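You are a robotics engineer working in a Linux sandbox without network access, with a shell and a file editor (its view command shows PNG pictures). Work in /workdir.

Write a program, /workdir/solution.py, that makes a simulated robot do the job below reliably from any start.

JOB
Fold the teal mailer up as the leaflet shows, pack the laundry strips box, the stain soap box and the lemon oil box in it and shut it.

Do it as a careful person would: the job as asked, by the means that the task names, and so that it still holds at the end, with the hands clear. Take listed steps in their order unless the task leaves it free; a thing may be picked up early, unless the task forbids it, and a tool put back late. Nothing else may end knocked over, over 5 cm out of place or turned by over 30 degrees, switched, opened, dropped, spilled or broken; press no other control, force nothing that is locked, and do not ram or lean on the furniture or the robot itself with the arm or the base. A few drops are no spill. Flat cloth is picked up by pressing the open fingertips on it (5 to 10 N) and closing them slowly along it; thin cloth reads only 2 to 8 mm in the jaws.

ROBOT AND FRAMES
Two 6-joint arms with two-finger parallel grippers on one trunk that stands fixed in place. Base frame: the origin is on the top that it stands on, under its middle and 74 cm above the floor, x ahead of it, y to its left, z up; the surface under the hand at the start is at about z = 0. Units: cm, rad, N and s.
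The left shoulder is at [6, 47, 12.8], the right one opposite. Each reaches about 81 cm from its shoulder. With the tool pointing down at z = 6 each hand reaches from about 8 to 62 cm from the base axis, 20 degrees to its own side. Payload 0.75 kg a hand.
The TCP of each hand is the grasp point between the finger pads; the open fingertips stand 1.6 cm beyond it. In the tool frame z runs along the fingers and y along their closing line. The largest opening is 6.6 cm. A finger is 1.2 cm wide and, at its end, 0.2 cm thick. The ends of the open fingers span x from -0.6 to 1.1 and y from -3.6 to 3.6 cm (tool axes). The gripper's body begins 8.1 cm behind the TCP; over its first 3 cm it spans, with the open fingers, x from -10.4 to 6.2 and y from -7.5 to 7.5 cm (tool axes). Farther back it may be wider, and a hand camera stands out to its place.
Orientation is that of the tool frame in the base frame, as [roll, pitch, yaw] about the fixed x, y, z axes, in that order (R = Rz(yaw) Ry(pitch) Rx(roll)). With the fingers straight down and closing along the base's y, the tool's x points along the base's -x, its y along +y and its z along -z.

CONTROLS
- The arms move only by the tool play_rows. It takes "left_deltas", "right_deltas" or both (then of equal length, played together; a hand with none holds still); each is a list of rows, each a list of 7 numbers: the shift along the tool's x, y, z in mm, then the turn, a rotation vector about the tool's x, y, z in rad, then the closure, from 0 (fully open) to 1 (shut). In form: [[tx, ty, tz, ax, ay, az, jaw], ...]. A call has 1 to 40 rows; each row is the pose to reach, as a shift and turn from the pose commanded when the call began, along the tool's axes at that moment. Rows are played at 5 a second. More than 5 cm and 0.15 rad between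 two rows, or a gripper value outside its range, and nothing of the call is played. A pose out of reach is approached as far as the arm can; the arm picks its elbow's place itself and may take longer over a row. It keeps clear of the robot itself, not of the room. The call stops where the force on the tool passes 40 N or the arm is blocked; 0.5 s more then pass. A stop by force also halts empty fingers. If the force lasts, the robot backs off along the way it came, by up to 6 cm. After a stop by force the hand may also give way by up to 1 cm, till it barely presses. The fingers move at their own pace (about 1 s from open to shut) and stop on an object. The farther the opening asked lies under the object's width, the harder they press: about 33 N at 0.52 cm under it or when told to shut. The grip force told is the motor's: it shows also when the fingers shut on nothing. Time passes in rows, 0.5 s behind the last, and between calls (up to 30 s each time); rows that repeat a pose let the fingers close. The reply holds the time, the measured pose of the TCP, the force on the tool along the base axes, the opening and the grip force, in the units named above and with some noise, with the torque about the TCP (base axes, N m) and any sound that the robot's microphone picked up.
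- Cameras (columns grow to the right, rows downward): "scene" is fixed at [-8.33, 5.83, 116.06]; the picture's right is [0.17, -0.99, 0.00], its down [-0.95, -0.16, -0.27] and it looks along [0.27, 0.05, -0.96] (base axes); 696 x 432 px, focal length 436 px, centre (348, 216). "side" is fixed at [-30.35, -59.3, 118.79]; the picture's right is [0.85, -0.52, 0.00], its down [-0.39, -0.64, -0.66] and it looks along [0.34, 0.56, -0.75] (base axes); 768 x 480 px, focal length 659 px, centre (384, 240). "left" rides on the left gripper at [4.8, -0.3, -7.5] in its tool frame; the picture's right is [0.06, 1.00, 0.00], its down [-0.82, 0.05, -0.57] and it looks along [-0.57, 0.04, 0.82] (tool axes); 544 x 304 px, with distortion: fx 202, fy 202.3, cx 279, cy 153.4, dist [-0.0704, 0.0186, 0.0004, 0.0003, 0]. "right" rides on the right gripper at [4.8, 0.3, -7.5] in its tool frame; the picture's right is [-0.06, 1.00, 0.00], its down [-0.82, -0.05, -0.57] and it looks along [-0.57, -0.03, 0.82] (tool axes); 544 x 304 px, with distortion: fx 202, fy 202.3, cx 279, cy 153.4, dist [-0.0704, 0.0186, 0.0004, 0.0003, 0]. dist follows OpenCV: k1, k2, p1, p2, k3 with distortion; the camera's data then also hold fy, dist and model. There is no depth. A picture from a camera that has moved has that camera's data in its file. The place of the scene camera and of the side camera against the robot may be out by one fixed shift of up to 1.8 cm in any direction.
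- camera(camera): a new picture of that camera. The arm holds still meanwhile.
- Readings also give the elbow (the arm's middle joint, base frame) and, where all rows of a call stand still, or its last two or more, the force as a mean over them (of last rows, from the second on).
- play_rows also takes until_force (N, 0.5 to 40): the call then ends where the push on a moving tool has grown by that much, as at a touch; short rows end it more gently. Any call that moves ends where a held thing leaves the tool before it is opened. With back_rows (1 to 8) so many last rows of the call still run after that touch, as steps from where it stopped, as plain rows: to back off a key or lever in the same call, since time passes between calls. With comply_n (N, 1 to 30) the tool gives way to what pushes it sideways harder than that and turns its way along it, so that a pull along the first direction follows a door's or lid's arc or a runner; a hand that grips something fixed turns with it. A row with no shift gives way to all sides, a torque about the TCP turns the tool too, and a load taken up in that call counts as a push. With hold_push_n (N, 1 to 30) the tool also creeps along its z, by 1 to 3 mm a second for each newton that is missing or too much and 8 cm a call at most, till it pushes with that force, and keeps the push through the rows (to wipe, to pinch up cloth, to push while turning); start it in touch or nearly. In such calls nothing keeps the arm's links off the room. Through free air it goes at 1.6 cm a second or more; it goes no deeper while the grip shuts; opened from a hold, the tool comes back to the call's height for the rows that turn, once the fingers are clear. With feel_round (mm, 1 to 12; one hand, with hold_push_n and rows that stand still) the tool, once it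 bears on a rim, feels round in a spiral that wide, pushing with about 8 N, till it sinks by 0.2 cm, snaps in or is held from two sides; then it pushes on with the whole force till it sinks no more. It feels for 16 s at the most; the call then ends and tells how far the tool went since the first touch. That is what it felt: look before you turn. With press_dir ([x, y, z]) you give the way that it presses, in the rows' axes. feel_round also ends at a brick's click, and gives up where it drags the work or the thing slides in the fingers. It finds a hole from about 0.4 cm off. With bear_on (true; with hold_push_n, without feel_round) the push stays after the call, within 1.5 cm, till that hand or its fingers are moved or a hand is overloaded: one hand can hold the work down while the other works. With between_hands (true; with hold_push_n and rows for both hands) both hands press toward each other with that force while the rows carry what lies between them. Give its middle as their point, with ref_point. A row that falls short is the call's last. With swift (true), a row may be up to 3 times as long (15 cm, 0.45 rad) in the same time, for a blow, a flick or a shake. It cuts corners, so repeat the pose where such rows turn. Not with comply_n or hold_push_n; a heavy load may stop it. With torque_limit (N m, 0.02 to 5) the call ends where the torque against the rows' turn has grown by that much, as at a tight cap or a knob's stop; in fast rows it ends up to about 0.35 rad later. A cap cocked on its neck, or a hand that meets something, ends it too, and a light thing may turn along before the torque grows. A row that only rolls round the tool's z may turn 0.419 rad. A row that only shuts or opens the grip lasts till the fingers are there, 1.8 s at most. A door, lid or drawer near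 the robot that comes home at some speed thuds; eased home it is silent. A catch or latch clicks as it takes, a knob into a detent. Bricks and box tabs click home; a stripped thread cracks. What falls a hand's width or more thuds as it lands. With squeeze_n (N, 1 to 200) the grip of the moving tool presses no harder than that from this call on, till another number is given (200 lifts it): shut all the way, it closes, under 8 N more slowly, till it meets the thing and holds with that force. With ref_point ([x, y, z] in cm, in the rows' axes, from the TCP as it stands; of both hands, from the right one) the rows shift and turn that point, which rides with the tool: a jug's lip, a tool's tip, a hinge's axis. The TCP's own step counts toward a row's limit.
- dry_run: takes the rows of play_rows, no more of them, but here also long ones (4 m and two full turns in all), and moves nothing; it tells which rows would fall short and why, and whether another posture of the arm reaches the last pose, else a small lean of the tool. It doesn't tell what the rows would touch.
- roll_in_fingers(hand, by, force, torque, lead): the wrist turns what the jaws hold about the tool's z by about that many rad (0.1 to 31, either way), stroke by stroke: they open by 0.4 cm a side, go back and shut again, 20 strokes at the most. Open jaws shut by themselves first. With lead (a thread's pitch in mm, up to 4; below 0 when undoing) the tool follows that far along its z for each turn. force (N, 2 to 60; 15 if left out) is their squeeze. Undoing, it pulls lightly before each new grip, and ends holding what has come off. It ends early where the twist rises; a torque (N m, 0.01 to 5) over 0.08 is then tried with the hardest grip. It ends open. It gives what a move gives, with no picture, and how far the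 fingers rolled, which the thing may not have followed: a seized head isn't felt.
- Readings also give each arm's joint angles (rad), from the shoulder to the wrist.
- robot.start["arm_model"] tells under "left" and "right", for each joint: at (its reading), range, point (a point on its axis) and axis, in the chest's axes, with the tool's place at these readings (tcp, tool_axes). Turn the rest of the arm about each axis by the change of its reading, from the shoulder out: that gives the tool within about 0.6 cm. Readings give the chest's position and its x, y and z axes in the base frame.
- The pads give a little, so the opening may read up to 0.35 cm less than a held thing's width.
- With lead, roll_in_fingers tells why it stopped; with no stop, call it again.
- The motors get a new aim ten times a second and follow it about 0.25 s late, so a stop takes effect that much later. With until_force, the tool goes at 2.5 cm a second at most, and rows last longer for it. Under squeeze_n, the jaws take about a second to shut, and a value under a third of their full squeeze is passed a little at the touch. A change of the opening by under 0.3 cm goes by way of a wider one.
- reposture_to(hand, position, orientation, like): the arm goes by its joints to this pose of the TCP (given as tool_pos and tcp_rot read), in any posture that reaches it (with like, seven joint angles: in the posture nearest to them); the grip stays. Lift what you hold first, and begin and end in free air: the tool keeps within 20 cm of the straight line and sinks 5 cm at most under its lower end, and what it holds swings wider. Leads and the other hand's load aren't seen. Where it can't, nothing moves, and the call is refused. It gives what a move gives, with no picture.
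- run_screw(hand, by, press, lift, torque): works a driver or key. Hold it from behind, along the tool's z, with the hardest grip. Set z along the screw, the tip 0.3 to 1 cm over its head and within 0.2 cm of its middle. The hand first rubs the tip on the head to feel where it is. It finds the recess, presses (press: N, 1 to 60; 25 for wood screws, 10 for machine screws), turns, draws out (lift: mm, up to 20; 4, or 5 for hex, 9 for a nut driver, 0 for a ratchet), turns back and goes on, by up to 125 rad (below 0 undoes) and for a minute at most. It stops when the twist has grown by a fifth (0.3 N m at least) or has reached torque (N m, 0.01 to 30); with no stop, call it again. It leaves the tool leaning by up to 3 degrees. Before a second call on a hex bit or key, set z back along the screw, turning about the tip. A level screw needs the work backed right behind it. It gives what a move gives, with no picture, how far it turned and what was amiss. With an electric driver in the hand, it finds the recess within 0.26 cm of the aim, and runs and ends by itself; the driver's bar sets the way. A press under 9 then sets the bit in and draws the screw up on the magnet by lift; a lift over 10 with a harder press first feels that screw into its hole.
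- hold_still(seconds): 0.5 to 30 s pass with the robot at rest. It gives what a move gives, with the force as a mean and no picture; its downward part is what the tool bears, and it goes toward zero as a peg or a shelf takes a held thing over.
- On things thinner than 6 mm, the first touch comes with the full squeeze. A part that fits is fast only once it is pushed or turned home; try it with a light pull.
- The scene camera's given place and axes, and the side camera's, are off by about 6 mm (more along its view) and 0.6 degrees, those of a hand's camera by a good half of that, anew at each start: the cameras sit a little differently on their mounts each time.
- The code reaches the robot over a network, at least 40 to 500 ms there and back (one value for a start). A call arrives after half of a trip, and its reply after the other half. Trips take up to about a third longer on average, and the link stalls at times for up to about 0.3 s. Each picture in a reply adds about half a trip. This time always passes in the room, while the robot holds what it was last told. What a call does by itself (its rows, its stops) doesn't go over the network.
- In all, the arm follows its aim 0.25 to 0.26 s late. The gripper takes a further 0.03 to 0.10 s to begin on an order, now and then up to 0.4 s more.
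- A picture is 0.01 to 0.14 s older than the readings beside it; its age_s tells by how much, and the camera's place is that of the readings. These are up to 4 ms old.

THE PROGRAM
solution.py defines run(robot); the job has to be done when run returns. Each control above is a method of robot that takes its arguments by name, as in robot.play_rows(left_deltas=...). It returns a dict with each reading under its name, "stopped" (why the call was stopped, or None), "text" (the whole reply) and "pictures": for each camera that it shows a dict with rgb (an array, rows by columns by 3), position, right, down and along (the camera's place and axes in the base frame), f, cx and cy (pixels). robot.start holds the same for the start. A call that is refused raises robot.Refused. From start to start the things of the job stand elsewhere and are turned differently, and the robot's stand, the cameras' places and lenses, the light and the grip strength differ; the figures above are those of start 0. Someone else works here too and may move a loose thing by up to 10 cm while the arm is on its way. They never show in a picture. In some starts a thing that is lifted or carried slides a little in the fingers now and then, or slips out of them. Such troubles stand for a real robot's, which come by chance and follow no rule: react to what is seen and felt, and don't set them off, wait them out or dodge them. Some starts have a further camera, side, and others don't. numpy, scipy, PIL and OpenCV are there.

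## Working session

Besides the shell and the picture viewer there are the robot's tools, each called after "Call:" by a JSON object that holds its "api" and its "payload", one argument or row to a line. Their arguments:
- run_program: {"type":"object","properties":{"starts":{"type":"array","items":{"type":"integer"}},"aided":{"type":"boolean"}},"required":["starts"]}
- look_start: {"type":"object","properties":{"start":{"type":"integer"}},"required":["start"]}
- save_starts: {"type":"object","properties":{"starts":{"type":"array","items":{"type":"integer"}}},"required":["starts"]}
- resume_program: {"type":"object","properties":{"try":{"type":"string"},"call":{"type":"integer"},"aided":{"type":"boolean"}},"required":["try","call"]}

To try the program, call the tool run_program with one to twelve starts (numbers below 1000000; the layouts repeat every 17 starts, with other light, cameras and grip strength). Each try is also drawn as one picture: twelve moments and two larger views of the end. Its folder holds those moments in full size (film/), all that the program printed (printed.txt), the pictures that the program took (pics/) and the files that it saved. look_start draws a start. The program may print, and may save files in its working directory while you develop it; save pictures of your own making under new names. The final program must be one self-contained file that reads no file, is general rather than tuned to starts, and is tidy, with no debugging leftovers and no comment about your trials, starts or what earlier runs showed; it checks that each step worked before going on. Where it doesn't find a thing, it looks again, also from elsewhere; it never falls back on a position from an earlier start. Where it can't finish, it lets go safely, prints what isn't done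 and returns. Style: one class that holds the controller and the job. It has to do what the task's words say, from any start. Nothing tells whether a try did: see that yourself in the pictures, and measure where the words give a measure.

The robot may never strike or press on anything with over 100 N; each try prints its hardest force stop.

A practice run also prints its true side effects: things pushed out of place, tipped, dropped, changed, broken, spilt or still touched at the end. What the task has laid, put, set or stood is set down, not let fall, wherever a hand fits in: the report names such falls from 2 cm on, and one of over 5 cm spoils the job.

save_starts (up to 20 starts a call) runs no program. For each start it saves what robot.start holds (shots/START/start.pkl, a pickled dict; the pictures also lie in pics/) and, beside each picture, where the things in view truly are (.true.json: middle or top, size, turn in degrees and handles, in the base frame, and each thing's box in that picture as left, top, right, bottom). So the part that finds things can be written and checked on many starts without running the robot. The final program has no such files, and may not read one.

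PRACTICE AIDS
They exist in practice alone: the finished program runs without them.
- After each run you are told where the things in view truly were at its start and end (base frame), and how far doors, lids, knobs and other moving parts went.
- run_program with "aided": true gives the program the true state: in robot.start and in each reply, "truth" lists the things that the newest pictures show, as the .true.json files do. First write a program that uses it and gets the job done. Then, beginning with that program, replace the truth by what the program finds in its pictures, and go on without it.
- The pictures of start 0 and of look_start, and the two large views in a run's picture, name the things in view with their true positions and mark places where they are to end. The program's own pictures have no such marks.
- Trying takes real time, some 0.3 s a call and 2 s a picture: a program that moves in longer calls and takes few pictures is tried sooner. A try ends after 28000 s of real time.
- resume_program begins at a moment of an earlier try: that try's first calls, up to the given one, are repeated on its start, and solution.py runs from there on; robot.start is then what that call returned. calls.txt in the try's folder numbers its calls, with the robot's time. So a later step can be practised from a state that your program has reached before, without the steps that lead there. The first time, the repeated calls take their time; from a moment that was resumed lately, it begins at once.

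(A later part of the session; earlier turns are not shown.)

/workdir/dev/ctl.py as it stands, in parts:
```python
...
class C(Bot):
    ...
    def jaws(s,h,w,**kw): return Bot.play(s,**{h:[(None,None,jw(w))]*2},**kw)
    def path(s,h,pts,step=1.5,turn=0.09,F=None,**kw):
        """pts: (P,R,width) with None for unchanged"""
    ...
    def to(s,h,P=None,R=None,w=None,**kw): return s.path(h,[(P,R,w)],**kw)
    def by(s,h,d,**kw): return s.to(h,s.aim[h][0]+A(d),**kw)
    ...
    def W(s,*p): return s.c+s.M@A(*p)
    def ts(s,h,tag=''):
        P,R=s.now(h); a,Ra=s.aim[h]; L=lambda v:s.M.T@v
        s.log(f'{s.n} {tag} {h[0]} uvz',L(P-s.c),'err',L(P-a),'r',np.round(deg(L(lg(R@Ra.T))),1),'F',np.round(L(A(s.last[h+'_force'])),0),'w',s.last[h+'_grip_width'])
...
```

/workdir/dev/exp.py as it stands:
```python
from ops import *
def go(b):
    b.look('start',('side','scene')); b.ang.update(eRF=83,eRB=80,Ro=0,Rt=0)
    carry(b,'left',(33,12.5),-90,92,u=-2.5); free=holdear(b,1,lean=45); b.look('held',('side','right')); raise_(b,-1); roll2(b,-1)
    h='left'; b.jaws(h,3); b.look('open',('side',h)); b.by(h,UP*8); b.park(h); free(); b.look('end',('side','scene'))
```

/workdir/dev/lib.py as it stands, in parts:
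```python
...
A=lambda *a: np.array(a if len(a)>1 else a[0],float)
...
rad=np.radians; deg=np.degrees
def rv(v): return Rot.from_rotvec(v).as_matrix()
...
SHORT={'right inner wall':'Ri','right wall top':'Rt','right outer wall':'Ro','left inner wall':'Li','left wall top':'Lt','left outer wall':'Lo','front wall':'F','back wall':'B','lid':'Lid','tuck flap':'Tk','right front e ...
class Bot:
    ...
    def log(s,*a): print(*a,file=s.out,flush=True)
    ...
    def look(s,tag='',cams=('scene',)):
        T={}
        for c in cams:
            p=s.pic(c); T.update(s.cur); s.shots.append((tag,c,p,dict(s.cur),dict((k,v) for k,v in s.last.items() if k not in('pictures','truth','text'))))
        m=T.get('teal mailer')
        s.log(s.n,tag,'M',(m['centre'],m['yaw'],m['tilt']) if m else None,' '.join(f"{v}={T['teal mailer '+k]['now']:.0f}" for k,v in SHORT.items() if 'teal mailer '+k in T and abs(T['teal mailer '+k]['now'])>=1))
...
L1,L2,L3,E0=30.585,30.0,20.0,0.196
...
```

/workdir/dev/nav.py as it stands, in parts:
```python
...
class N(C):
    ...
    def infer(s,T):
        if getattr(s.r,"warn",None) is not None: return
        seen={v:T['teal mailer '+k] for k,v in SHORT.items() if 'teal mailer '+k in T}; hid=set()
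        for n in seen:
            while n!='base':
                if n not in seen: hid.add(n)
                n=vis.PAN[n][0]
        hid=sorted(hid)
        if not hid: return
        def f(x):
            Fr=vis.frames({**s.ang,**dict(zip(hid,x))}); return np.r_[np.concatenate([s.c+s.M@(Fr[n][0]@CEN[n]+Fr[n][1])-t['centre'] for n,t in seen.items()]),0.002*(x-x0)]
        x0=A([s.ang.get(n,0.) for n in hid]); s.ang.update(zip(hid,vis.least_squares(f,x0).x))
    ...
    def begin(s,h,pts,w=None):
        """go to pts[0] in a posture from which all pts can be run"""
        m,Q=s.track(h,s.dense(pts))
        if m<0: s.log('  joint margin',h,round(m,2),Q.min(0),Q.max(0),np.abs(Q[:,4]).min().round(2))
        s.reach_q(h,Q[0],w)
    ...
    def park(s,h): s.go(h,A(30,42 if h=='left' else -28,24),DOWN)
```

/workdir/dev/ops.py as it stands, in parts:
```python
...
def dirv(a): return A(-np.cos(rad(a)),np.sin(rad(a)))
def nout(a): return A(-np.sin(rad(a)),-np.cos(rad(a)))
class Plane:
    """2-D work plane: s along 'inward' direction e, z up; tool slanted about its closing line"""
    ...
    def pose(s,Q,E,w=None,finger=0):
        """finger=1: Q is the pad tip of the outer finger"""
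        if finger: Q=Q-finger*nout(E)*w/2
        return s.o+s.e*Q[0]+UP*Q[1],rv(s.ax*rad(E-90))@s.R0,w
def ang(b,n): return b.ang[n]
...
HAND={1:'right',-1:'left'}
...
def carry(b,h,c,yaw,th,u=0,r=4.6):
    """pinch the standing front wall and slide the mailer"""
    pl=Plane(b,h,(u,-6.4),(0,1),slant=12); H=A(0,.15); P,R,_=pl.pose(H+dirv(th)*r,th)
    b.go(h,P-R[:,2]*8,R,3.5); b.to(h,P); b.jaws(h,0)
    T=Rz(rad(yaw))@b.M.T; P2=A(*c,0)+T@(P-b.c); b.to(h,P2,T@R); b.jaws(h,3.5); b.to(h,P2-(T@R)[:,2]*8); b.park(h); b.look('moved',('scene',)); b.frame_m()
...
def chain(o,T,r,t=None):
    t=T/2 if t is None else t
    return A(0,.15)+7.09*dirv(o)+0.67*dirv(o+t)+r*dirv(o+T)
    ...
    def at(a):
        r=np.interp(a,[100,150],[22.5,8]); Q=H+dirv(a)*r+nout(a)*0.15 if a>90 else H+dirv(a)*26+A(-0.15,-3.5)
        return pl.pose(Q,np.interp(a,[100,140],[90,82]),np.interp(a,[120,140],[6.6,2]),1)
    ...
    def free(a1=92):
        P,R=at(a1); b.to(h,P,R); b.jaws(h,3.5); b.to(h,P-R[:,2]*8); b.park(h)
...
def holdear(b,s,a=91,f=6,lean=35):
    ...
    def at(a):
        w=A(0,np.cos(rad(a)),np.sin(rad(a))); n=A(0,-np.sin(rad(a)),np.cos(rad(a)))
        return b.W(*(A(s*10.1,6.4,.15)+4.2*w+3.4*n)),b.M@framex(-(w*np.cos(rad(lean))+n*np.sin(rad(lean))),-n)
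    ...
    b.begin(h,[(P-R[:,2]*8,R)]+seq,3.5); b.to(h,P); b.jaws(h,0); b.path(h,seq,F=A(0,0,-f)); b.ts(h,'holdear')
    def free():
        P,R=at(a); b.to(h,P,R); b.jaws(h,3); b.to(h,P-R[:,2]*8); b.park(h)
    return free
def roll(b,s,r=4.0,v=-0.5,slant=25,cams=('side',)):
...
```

View /workdir/tmp/v.png

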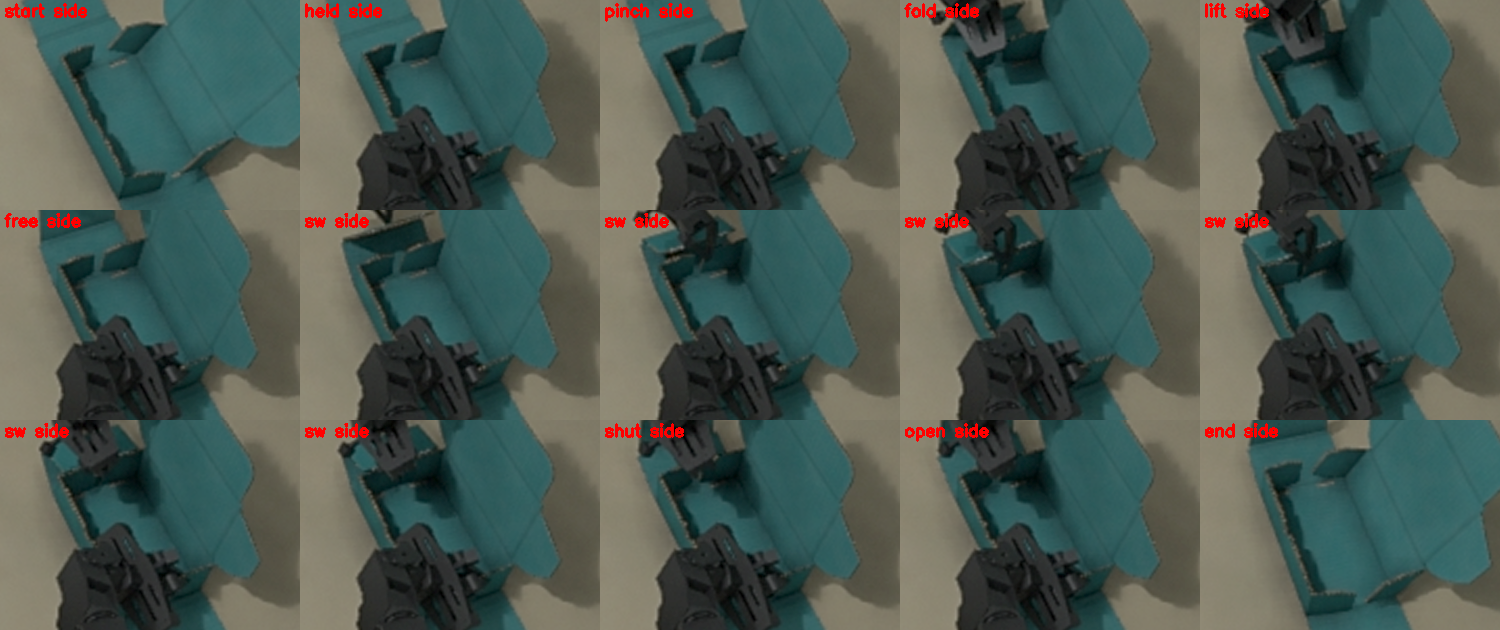

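```bash
cd /workdir; sed -i 's/if getattr(s.r,"warn",None) is not None: return/if type(s.r).__name__=="Fake": return/' dev/nav.py; sed -i "s/carry(b,'left',(33,12.5),-90,92,u=-2.5); //" dev/exp.py
```

```text
(no output)
```

Call:
{"api": "resume_program", "payload": {
  "try": "036_start2",
  "call": 322,
  "aided": true
}}

```text
start 2: the program ran to its end; ended at 486 s after 60 calls; force stops 1, the hardest at 40 N; side effects: none; picture: runs/037_start2/film.png
truly, at the start (base frame, cm): teal mailer middle [10.8, 20.3, 0.2], turned -111.0 degrees; laundry strips box middle [27.7, -22.1, 1.7], turned -76.0 degrees; teal mailer inside top [11.2, 20.2, 0.3], turned -111.0 degrees; stain soap box middle [18.9, -24.3, 1.8], turned -76.0 degrees; lemon oil box middle [10.7, -26.4, 1.8], turned -76.0 degrees; teal mailer tuck flap middle [38.0, 9.8, 0.2], turned to -0.0 degrees (shut 90.0, open 0.0); teal mailer lid middle [29.2, 13.2, 0.2], turned to -0.0 degrees (shut 90.0, open 0.0); teal mailer right lid wing middle [25.0, 2.1, 0.2], turned to 0.0 degrees (shut 90.0, open 0.0); teal mailer left lid wing middle [33.6, 24.2, 0.2], turned to 0.0 degrees (shut 90.0, open 0.0); teal mailer back wall middle [20.1, 16.7, 0.2], turned to -0.0 degrees (shut 90.0, open 0.0); small black board middle [19.2, -24.3, 0.5], turned -76.0 degrees; teal mailer right back ear middle [15.3, 4.8, 0.2], turned to 0.0 degrees (shut 90.0, open 0.0); teal mailer left back ear middle [24.6, 28.8, 0.2], turned to 0.0 degrees (shut 90.0, open 0.0); teal mailer right outer wall middle [5.8, 7.4, 0.2], turned to 0.0 degrees (shut 90.0, open 0.0); teal mailer left outer wall middle [15.9, 33.3, 0.2], turned to 0.0 degrees (shut 90.0, open 0.0); teal mailer right wall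 top middle [4.4, 3.8, 0.2], turned to 0.0 degrees (shut 90.0, open 0.0)
truly, at the end (base frame, cm): teal mailer middle [40.7, 7.6, 0.2], turned -99.0 degrees; laundry strips box middle [28.3, -24.0, 1.7], turned -81.0 degrees; teal mailer inside top [41.1, 7.5, 0.3], turned -99.0 degrees; stain soap box middle [19.3, -25.6, 1.8], turned -81.0 degrees; lemon oil box middle [11.0, -26.9, 1.8], turned -81.0 degrees; small black board middle [19.6, -25.5, 0.5], turned -81.0 degrees; teal mailer left inner wall middle [42.8, 20.7, 9.0], turned to 69.2 degrees (shut 90.0, open 0.0); teal mailer right inner wall middle [37.1, -13.7, 0.2], turned to 0.2 degrees (shut 90.0, open 0.0); teal mailer left wall top middle [43.1, 22.5, 5.9], turned to 5.8 degrees (shut 90.0, open 0.0); orange t-shirt middle [33.6, 62.3, 3.1]; teal mailer right wall top middle [37.7, -10.0, 0.2], turned to 0.2 degrees (shut 90.0, open 0.0); teal mailer right lid wing middle [49.7, -6.0, 12.7], turned to 0.5 degrees (shut 90.0, open 0.0); teal mailer left front ear middle [38.6, 18.4, 3.8], turned to 83.5 degrees (shut 90.0, open 0.0); teal mailer left outer wall middle [42.7, 20.0, 2.9], turned to 49.9 degrees (shut 90.0, open 0.0); teal mailer right front ear middle [35.2, -2.0, 3.8], turned to 83.0 degrees (shut 90.0, open 0.0); teal mailer right outer wall middle [38.4, -6.1, 0.2], turned to 0.1 degrees (shut 90.0, open 0.0)
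truly, parts that move: teal mailer tuck flap turns from 90 (shut) to 0 (open) degrees: -0 at the start, -0 to -0 on the way, 0 at the end; teal mailer lid turns from 90 (shut) to 0 (open) degrees: -0 at the start, -0.7 to -0 on the way, -0.7 at the end; teal mailer right lid wing turns from 90 (shut) to 0 (open) degrees: 0 at the start, 0 to 0.6 on the way, 0.5 at the end; teal mailer left lid wing turns from 90 (shut) to 0 (open) degrees: 0 at the start, 0 to 0.2 on the way, 0.2 at the end; teal mailer back wall turns from 90 (shut) to 0 (open) degrees: -0 at the start, -0 to 89.5 on the way, 69.5 at the end; teal mailer right back ear turns from 90 (shut) to 0 (open) degrees: 0 at the start, 0 to 102.5 on the way, 78 at the end; teal mailer left back ear turns from 90 (shut) to 0 (open) degrees: 0 at the start, 0 to 109.7 on the way, 84.9 at the end; teal mailer right outer wall turns from 90 (shut) to 0 (open) degrees: 0 at the start, 0 to 5.6 on the way, 0.1 at the end
```

```bash
cd /workdir; python dev/view.py -k left -s 42 -n 4 -w 380
```

```text
/workdir/runs/037_start2
2 start M [33.2, 12.5] -91.0  Li=80 Lo=7 eLF=73 eLB=85 B=69 F=89 Lid=-3
7 holdear r uvz [10.16  3.    4.21] err [ 0.06  0.08 -0.08] r [0.  0.  0.1] F [ 2. -1.  9.] w 0.18
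9 held M [33.5, 12.3] -92.0  B=89 Lid=-0 eRF=83 eRB=89
14  l uvz [-10.44  -0.32  10.83] err [-0.4   0.18 -0.03] r [-0.3  0.6  0.2] F [-5. -1. -0.] w 0.2
16 lift M [33.7, 12.2] -93.0 1 Li=53 Lt=-0 Lo=73 eLF=88 eLB=88 B=88 F=86 Lid=1
21 free M [33.6, 12.3] -92.0  Li=64 Lo=33 Lid=-1
26  l uvz [-12.32  -0.89   5.81] err [-0.19  0.11 -0.14] r [-0.2  0.3  0.2] F [-2. -0. -0.] w 0.0
28 sw M [33.6, 12.3] -92.0  Li=65 Lo=74
29  l uvz [-11.7   -0.69   6.76] err [-0.57  0.31 -0.3 ] r [0.  0.8 0.7] F [-6. -2. -2.] w 3.0
31 sw M [33.6, 12.3] -93.0 1 Lo=90 eLF=90 eLB=90 B=87 Lid=2
32  l uvz [-9.97 -0.4   7.74] err [-1.18  0.75 -0.38] r [-0.   0.9  1.9] F [-10.  -3.  -1.] w 5.19
34 sw M [34.5, 10.4] -88.0 6 eLF=98 eLB=101 B=89 F=80 Lid=-1 Ro=6 eRF=107 eRB=101
35  l uvz [-11.43  -0.73   6.85] err [-1.08  0.52 -0.26] r [-0.2  1.2  0.7] F [-14.  -5.   3.] w 4.54
37 sw M [34.8, 9.2] -86.0  Lt=2 eLF=103 eLB=110 F=87 Ro=0 eRF=112 eRB=102
  STOPPED 38 play_rows stopped in row 6 (left hand): force at 40 N  [array([-0.91, -0.01,  2.12,  0.39,  0.77, -1.1 ])]
38  l uvz [-12.65  -0.06   7.75] err [0. 0. 0.] r [0. 0. 0.] F [-3. -0.  5.] w 4.42
40 sw M [35.2, 9.0] -86.0  Lt=9 eLF=98 eLB=104 Lid=-2 eRB=101
41  l uvz [-12.41  -0.99   5.15] err [0.2  0.41 0.76] r [ 1.1 -1.   0.4] F [-4. -2.  9.] w 2.62
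43 sw M [35.5, 8.4] -85.0  Li=68 Lt=7 eLF=90 eLB=90 eRF=117 eRB=102
44  l uvz [-13.58  -1.31   3.66] err [0.52 0.01 0.42] r [ 0.6 -1.  -0.1] F [1. 0. 2.] w 1.09
46 sw M [35.4, 8.4] -84.0  Lo=84 eLF=89 Lid=0
0.0
49 shut M [35.4, 8.4] -84.0  Lo=79
52 open M [35.4, 8.4] -84.0  Lt=7 Lo=90 eLF=90 eLB=90
60 end M [40.7, 7.6] -99.0  Li=69 Lt=6 Lo=50 eLF=84 B=67 F=85 Lid=6 eRF=83
```

View /workdir/tmp/v.png

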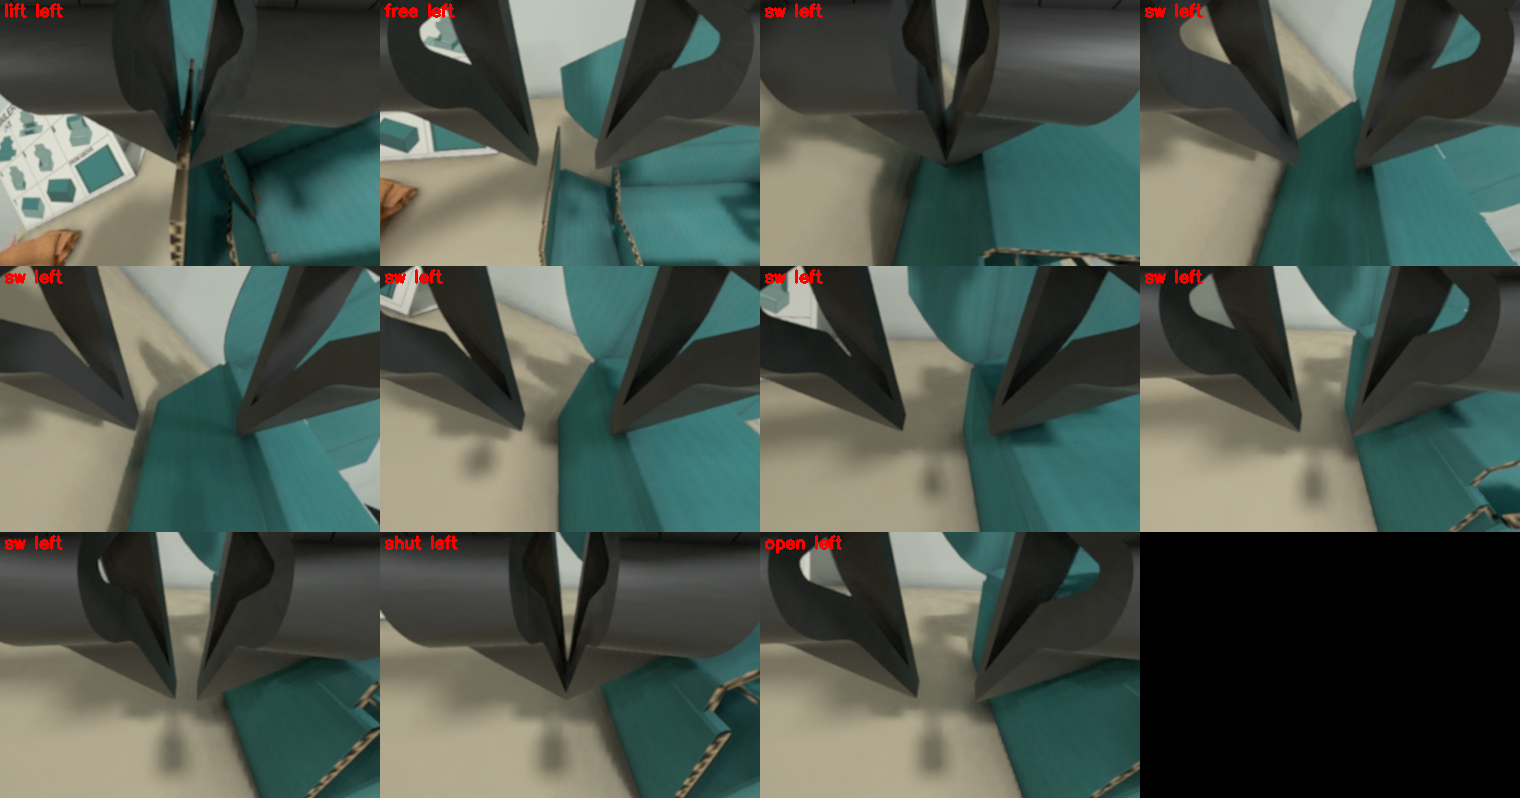

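```bash
cd /workdir; cat >> dev/ops.py <<'E'
def slanted(p,sl,side):
    """turn a pose about its closing line so that the fingers point toward 'side'"""
    P,R=p[:2]; return (P,R@rv([0,rad(sl)*np.sign(R[:,0]@side),0]))+tuple(p[2:])
def roll3(b,s,v=-1.3,slant=25,cams=('side',)):
    h=HAND[s]; k='R' if s>0 else 'L'; pl=Plane(b,h,(s*10.33,v),(-s,0),0,(0,-1,0)); o0=b.ang[k+'o']; H=A(0,.15); V=b.M[:,1]
    def st(o,T,r1,d2):
        P2=chain(o,T,d2,np.interp(T,[60,140,180],[3,15,90]))+nout(o+T)*0.17; P1=H+r1*dirv(o)+nout(o)*0.2
        if P2[0]>0: P1[1]=min(P1[1],P2[1])
        d=P2-P1; E=deg(np.arctan2(d[0],d[1])); return slanted(pl.pose(P1,E,np.linalg.norm(d),1),np.interp(E,[30,65],[0,slant]),V)
    p1=[st(o,102,5.9,4.4) for o in np.linspace(o0,90,13)]; p2=[st(90,T,5.9,4.4) for T in np.linspace(102,180,21)[1:]]
    P,R,w=p1[0]; pre=[(P-R[:,2]*6+UP*2,R,w),(P-R[:,2]*4.5,R,w)]
    b.begin(h,pre+p1+p2,w); b.path(h,pre[1:]); cams=cams+(h,)
    for seg in(p1[:1],p1[1:7],p1[7:],p2[:6],p2[6:11],p2[11:16],p2[16:]): b.path(h,seg); b.ts(h); b.look('sw',cams)
    b.jaws(h,0); b.log(b.last[h+'_grip_width']); b.look('shut',cams)
E
sed -i "s/roll2(b,-1)/roll3(b,-1)/; s/b.by(h,UP\*8); b.park(h); free(); b.look('end',('side','scene'))/b.by(h,-b.aim[h][1][:,2]*8); b.park(h); b.look('end',('side','scene'))/" dev/exp.py; python - <<'E'
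import pickle
d=pickle.load(open('/workdir/tmp/fake.pkl','rb'))
for t in d['truth']:
    if t['name']=='teal mailer left outer wall': t['now']=33
    if t['name']=='teal mailer back wall': t['now']=88
pickle.dump(d,open('/workdir/tmp/fake.pkl','wb'))
E
python dev/fake.py
```

```text
 calls 56
5 right eRB (-0.5, 2); 6 right eRB (-0.5, 2); 7 right eRB (-1.4, 2); 7 right eRF (-0.8, 4); 11 left Li (-0.8, 2); 12 left Li (-0.8, 2); 13 left Li (-0.8, 2); 25 left Lt (-0.3, 2); 25 left Li (-0.9, 2); 28 left Li (-2.1, 3); 31 left Li (-1.7, 4); 31 left q [-0.75 -0.21  2.46 -0.18  0.22 -0.67]; 40 left eLF (-0.4, 3); 43 left eLF (-1.1, 3); 43 left F (-0.4, 4); 46 left F (-0.4, 4); 46 left eLF (-1.1, 3); 49 left F (-0.4, 4); 49 left eLF (-1.1, 3)
```

Call:
{"api": "resume_program", "payload": {
  "try": "036_start2",
  "call": 322,
  "aided": true
}}

```text
start 2: the program ran to its end; ended at 477 s after 56 calls; force stops 0; side effects: sample box right back ear is still touched; picture: runs/038_start2/film.png
truly, at the start (base frame, cm): teal mailer middle [10.8, 20.3, 0.2], turned -111.0 degrees; laundry strips box middle [27.7, -22.1, 1.7], turned -76.0 degrees; teal mailer inside top [11.2, 20.2, 0.3], turned -111.0 degrees; stain soap box middle [18.9, -24.3, 1.8], turned -76.0 degrees; lemon oil box middle [10.7, -26.4, 1.8], turned -76.0 degrees; teal mailer tuck flap middle [38.0, 9.8, 0.2], turned to -0.0 degrees (shut 90.0, open 0.0); teal mailer lid middle [29.2, 13.2, 0.2], turned to -0.0 degrees (shut 90.0, open 0.0); teal mailer right lid wing middle [25.0, 2.1, 0.2], turned to 0.0 degrees (shut 90.0, open 0.0); teal mailer left lid wing middle [33.6, 24.2, 0.2], turned to 0.0 degrees (shut 90.0, open 0.0); teal mailer back wall middle [20.1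, 16.7, 0.2], turned to -0.0 degrees (shut 90.0, open 0.0); small black board middle [19.2, -24.3, 0.5], turned -76.0 degrees; teal mailer right back ear middle [15.3, 4.8, 0.2], turned to 0.0 degrees (shut 90.0, open 0.0); teal mailer left back ear middle [24.6, 28.8, 0.2], turned to 0.0 degrees (shut 90.0, open 0.0); teal mailer right outer wall middle [5.8, 7.4, 0.2], turned to 0.0 degrees (shut 90.0, open 0.0); teal mailer left outer wall middle [15.9, 33.3, 0.2], turned to 0.0 degrees (shut 90.0, open 0.0); teal mailer right wall top middle [4.4, 3.8, 0.2], turned to 0.0 degrees (shut 90.0, open 0.0)
truly, at the end (base frame, cm): teal mailer middle [33.2, 12.4, 0.2], turned -92.0 degrees; laundry strips box middle [27.8, -22.7, 1.7], turned -77.0 degrees; teal mailer inside top [33.6, 12.4, 0.3], turned -92.0 degrees; stain soap box middle [18.9, -24.8, 1.8], turned -77.0 degrees; lemon oil box middle [10.6, -26.6, 1.8], turned -77.0 degrees; teal mailer right back ear middle [36.5, 2.2, 3.7], turned to 88.8 degrees (shut 90.0, open 0.0); teal mailer right front ear middle [29.2, 2.1, 3.7], turned to 82.2 degrees (shut 90.0, open 0.0); teal mailer right outer wall middle [32.8, -1.5, 0.2], turned to 0.6 degrees (shut 90.0, open 0.0); teal mailer right wall top middle [32.7, -5.4, 0.2], turned to 0.6 degrees (shut 90.0, open 0.0); teal mailer right lid wing middle [39.7, 0.3, 13.5], turned to 0.5 degrees (shut 90.0, open 0.0); teal mailer back wall middle [39.7, 12.2, 3.7], turned to 88.0 degrees (shut 90.0, open 0.0); teal mailer right inner wall middle [32.6, -9.2, 0.4], turned to 0.6 degrees (shut 90.0, open 0.0); teal mailer front wall middle [26.6, 12.6, 3.7], turned to 87.0 degrees (shut 90.0, open 0.0); teal mailer lid middle [40.1, 12.2, 13.5], turned to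 -0.5 degrees (shut 90.0, open 0.0); teal mailer left back ear middle [37.2, 22.5, 3.7], turned to 85.5 degrees (shut 90.0, open 0.0); teal mailer tuck flap middle [40.5, 12.2, 22.9], turned to 0.0 degrees (shut 90.0, open 0.0)
truly, parts that move: teal mailer tuck flap turns from 90 (shut) to 0 (open) degrees: -0 at the start, -0 to -0 on the way, 0 at the end; teal mailer lid turns from 90 (shut) to 0 (open) degrees: -0 at the start, -0.5 to -0 on the way, -0.5 at the end; teal mailer right lid wing turns from 90 (shut) to 0 (open) degrees: 0 at the start, 0 to 0.6 on the way, 0.5 at the end; teal mailer left lid wing turns from 90 (shut) to 0 (open) degrees: 0 at the start, 0 to 0.2 on the way, 0.2 at the end; teal mailer back wall turns from 90 (shut) to 0 (open) degrees: -0 at the start, -0 to 89.3 on the way, 88 at the end; teal mailer right back ear turns from 90 (shut) to 0 (open) degrees: 0 at the start, 0 to 90 on the way, 88.8 at the end; teal mailer left back ear turns from 90 (shut) to 0 (open) degrees: 0 at the start, 0 to 90.1 on the way, 85.5 at the end; teal mailer right outer wall turns from 90 (shut) to 0 (open) degrees: 0 at the start, 0 to 1.1 on the way, 0.6 at the end
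```

```bash
cd /workdir; python dev/view.py -k left -i 2: -s 42 -n 5 -w 300 | tail -n +8
```

```text
26  l uvz [-14.63  -1.16   5.49] err [-0.08  0.14  0.02] r [-0.1 -0.2  0.2] F [-2.  1.  2.] w 4.77
28 sw M [33.5, 12.2] -92.0  Li=101 Lt=3 Lo=37 eLF=82 eLB=85
29  l uvz [-11.68  -1.23   6.79] err [-0.16  0.07 -0.05] r [-0.3  0.   0.4] F [-1.  3. -1.] w 4.77
31 sw M [33.5, 12.2] -92.0  Li=106 Lo=59 eLF=86 eLB=87
32  l uvz [-8.32 -1.26  6.56] err [-0.11  0.04 -0.04] r [ 0.1 -0.1  0.4] F [-4. -2. -0.] w 4.82
34 sw M [33.5, 12.2] -92.0  Lo=90 eLF=90 eLB=90
35  l uvz [-8.52 -1.21  5.46] err [-0.01  0.09 -0.02] r [ 0.3  0.  -0.2] F [0. 0. 2.] w 4.27
37 sw M [33.5, 12.2] -92.0  Li=125 Lt=5 Lo=88
38  l uvz [-8.95 -1.09  4.44] err [0.01 0.21 0.09] r [ 0.3 -0.  -0.1] F [ 0. -1.  5.] w 3.13
40 sw M [33.5, 12.2] -92.0  Li=140 Lt=7 Lo=90
  STOPPED 41 play_rows stopped in row 5 (left hand): the held thing left the tool; the commanded pose is now the measured one [array([-0.98,  0.04,  2.24,  0.59,  0.62, -1.35])]
41  l uvz [-9.47 -1.06  3.74] err [0. 0. 0.] r [0. 0. 0.] F [1. 1. 0.] w 2.12
43 sw M [33.5, 12.2] -92.0  Li=131 Lt=32
44  l uvz [-9.81 -0.9   3.6 ] err [0.2  0.4  0.76] r [ 1.2 -0.3 -0. ] F [-1. -2. 12.] w 1.22
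46 sw M [33.6, 12.2] -92.0  Li=127 Lt=46
0.81
49 shut M [33.7, 12.2] -92.0  Li=123 Lt=57
52 open M [33.7, 12.2] -92.0  Li=122 Lt=41 Lid=-0
56 end M [33.2, 12.4] -92.0  eLB=86
```

View /workdir/tmp/v.png

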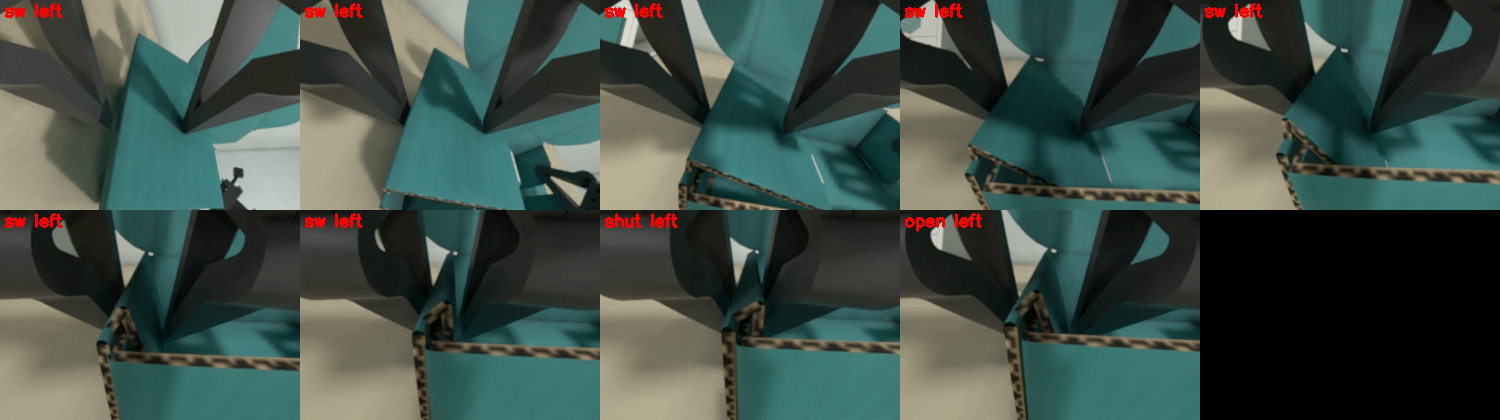

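```bash
cd /workdir; python dev/view.py -q -i=-4: -s 34 -n 4 -w 380; python - <<'E'
import pickle,sys; sys.path.insert(0,'dev')
from lib import *
S=pickle.load(open('runs/038_start2/shots.pkl','rb'))
for tag,cam,p,tr,last in S[-6:]: print(tag,cam,{v:tr['teal mailer '+k]['now'] for k,v in SHORT.items() if 'teal mailer '+k in tr})
E
tail -n +362 runs/038_start2/calls.txt | tr '\n' ';'
```

```text
shut side {'Rt': 0.6, 'Ro': 0.6, 'Li': 123.0, 'Lt': 56.4, 'Lo': 90.4, 'F': 86.9, 'eRF': 82.5, 'eLF': 90.0, 'eRB': 88.8, 'eLB': 90.0, 'wR': 0.5}
shut left {'Rt': 0.6, 'Ro': 0.6, 'Li': 122.7, 'Lt': 56.7, 'Lo': 90.4, 'F': 86.9, 'eRF': 82.5, 'eLF': 90.0, 'eRB': 88.8, 'eLB': 90.0, 'wR': 0.5}
open side {'Rt': 0.6, 'Ro': 0.6, 'Li': 121.5, 'Lt': 40.9, 'Lo': 89.7, 'F': 86.9, 'eRF': 82.3, 'eLF': 89.6, 'eRB': 88.7, 'eLB': 89.6, 'wR': 0.5}
open left {'Rt': 0.6, 'Ro': 0.6, 'Li': 121.5, 'Lt': 40.9, 'Lo': 89.7, 'F': 86.9, 'eRF': 82.3, 'eLF': 89.6, 'eRB': 88.6, 'eLB': 89.6, 'wR': 0.5}
end side {'Ri': 0.6, 'Rt': 0.6, 'Ro': 0.6, 'F': 87.0, 'B': 88.0, 'Lid': -0.5, 'Tk': 0.0, 'eRF': 82.2, 'eRB': 88.8, 'eLB': 85.5, 'wR': 0.5}
end scene {'Ri': 0.6, 'Rt': 0.6, 'Ro': 0.6, 'F': 87.0, 'B': 88.0, 'Lid': -0.5, 'Tk': 0.0, 'eRF': 82.2, 'eRB': 88.8, 'eLB': 85.5, 'wR': 0.5}
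362 466.9 s camera;363 468.9 s play_rows;364 468.9 s camera;365 469.1 s camera;366 470.5 s play_rows;367 470.5 s camera;368 470.6 s camera;369 471.8 s play_rows;370 471.9 s camera;371 472.0 s camera;372 473.4 s play_rows;373 473.5 s camera;374 473.6 s camera;375 475.4 s play_rows;376 477.1 s reposture_to;377 477.2 s camera;378 477.3 s camera;
```

View /workdir/tmp/v.png

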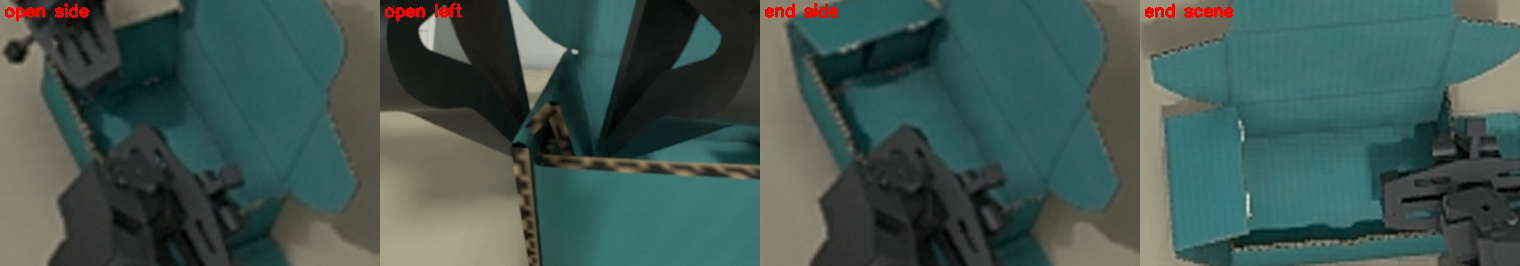

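```bash
cd /workdir; python - <<'E'
s=open('dev/ops.py').read()
s=s.replace("""    def free():
        P,R=at(a); b.to(h,P,R); b.jaws(h,3); b.to(h,P-R[:,2]*8); b.park(h)
    return free""","""    return Held(b,h,s,f)""")
s+='''class Held:
    def __init__(x,b,h,s,f): x.b,x.h,x.s,x.f=b,h,s,f; x.P,x.R=b.aim[h]; x.o=b.W(s*10.4,0,0); x.ax=b.M[:,1]*s
    def tilt(x,a): T=rv(x.ax*rad(a)); x.b.to(x.h,x.o+T@(x.P-x.o),T@x.R,F=A(0,0,-x.f),turn=0.04)
    def __call__(x): b,h=x.b,x.h; b.to(h,x.P,x.R); b.jaws(h,3); b.to(h,x.P-x.R[:,2]*8); b.park(h)
def roll4(b,s,held,v=-1.3,slant=25,cams=('side',),tilt=8):
    h=HAND[s]; pl=Plane(b,h,(s*10.33,v),(-s,0),0,(0,-1,0)); H=A(0,.15); V=b.M[:,1]; E0=40; p1=[]
    for o in np.linspace(15,88,16):
        l=np.interp(o,[15,45,88],[2.6,2.8,4.2]); T=np.interp(o,[15,40],[0,10]); th=o+T
        Q=chain(o,T,6.7)-l*dirv(max(th,E0+24))+nout(max(th,E0+24))*0.25; p1.append(pl.pose(Q,E0,np.interp(o,[45,88],[0,5.5]),-1))
    def st(T):
        d2=np.interp(T,[30,100],[2.5,3.8]); P2=chain(90,T,d2,np.interp(T,[12,110,140,180],[6,104,112,90]))+nout(90+T)*0.17; P1=A(-0.2,min(5.9,P2[1])); d=P2-P1
        E=max(E0,deg(np.arctan2(d[0],d[1]))); w=max(np.linalg.norm(d),np.interp(T,[12,50,51],[5.5,5.5,0])); return slanted(pl.pose(P2,E,w,-1),np.interp(E,[40,65],[0,slant]),V)
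    p2=[st(T) for T in np.linspace(12,180,29)]
    P,R,_=p1[0]; pre=[(P-pl.e*4+UP*5,R,0),(P-pl.e*3.5,R,0),(P,R,0)]
    b.begin(h,pre+p1+p2,0); held.tilt(tilt); b.look('tilt',cams+(h,)); b.path(h,pre[1:]); held.tilt(0); cams=cams+(h,); b.look('under',cams)
    for seg in(p1[:8],p1[8:],p2[:6],p2[6:14],p2[14:19],p2[19:24],p2[24:]): b.path(h,seg); b.ts(h); b.look('sw',cams)
    b.jaws(h,0); b.log(b.last[h+'_grip_width']); b.look('shut',cams)
'''
open('dev/ops.py','w').write(s)
E
cat > dev/exp.py <<'E'
from ops import *
def go(b):
    b.look('start',('side','scene')); b.ang.update(eRF=83,eRB=80,Ro=0,Rt=0)
    carry(b,'left',(32,12.5),-90,92,u=-2.5); b.look('at',('side','scene')); held=holdear(b,1,lean=45); b.look('held',('side','right')); roll4(b,-1,held)
    h='left'; b.jaws(h,3); b.look('open',('side',h)); b.by(h,-b.aim[h][1][:,2]*8); b.park(h); held(); b.look('end',('side','scene'))
E
python dev/fake.py
```

```text
 calls 65
5 left F (-0.9, 2); 6 left F (-0.9, 2); 16 right eRB (-0.5, 2); 17 right eRB (-0.5, 2); 18 right eRB (-1.4, 2); 18 right eRF (-0.8, 4); 27 right eRB (-1.3, 2); 27 right eRF (-0.5, 4); 33 left Li (-2.0, 3); 36 left Li (-1.8, 3); 39 left Li (-1.7, 4); 39 left q [-0.84 -0.18  2.42  0.19  0.24 -1.08]; 48 left eLF (-0.3, 2); 51 left eLF (-0.3, 2); 54 left eLF (-0.3, 2); 60 right eRB (-0.5, 2); 61 right eRB (-0.5, 2)
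```

```bash
cd /workdir; ls; ls runs | tail -5; cat solution.py; wc -l dev/*.py; cat dev/exp.py
```

```text
dev
pics
runs
shots
solution.py
start0
tmp
034_start2
035_start2
036_start2
037_start2
038_start2
import sys, traceback
sys.path.insert(0,'/workdir/dev')
def run(robot):
    import nav, exp
    b=nav.N(robot)
    try: exp.go(b)
    except Exception: b.log(traceback.format_exc())
    b.save()
   70 dev/ctl.py
    5 dev/exp.py
   42 dev/fake.py
  143 dev/lib.py
    9 dev/mkf.py
   86 dev/nav.py
   38 dev/old1.py
  192 dev/ops.py
   24 dev/view.py
   76 dev/vis.py
  685 total
from ops import *
def go(b):
    b.look('start',('side','scene')); b.ang.update(eRF=83,eRB=80,Ro=0,Rt=0)
    carry(b,'left',(32,12.5),-90,92,u=-2.5); b.look('at',('side','scene')); held=holdear(b,1,lean=45); b.look('held',('side','right')); roll4(b,-1,held)
    h='left'; b.jaws(h,3); b.look('open',('side',h)); b.by(h,-b.aim[h][1][:,2]*8); b.park(h); held(); b.look('end',('side','scene'))
```

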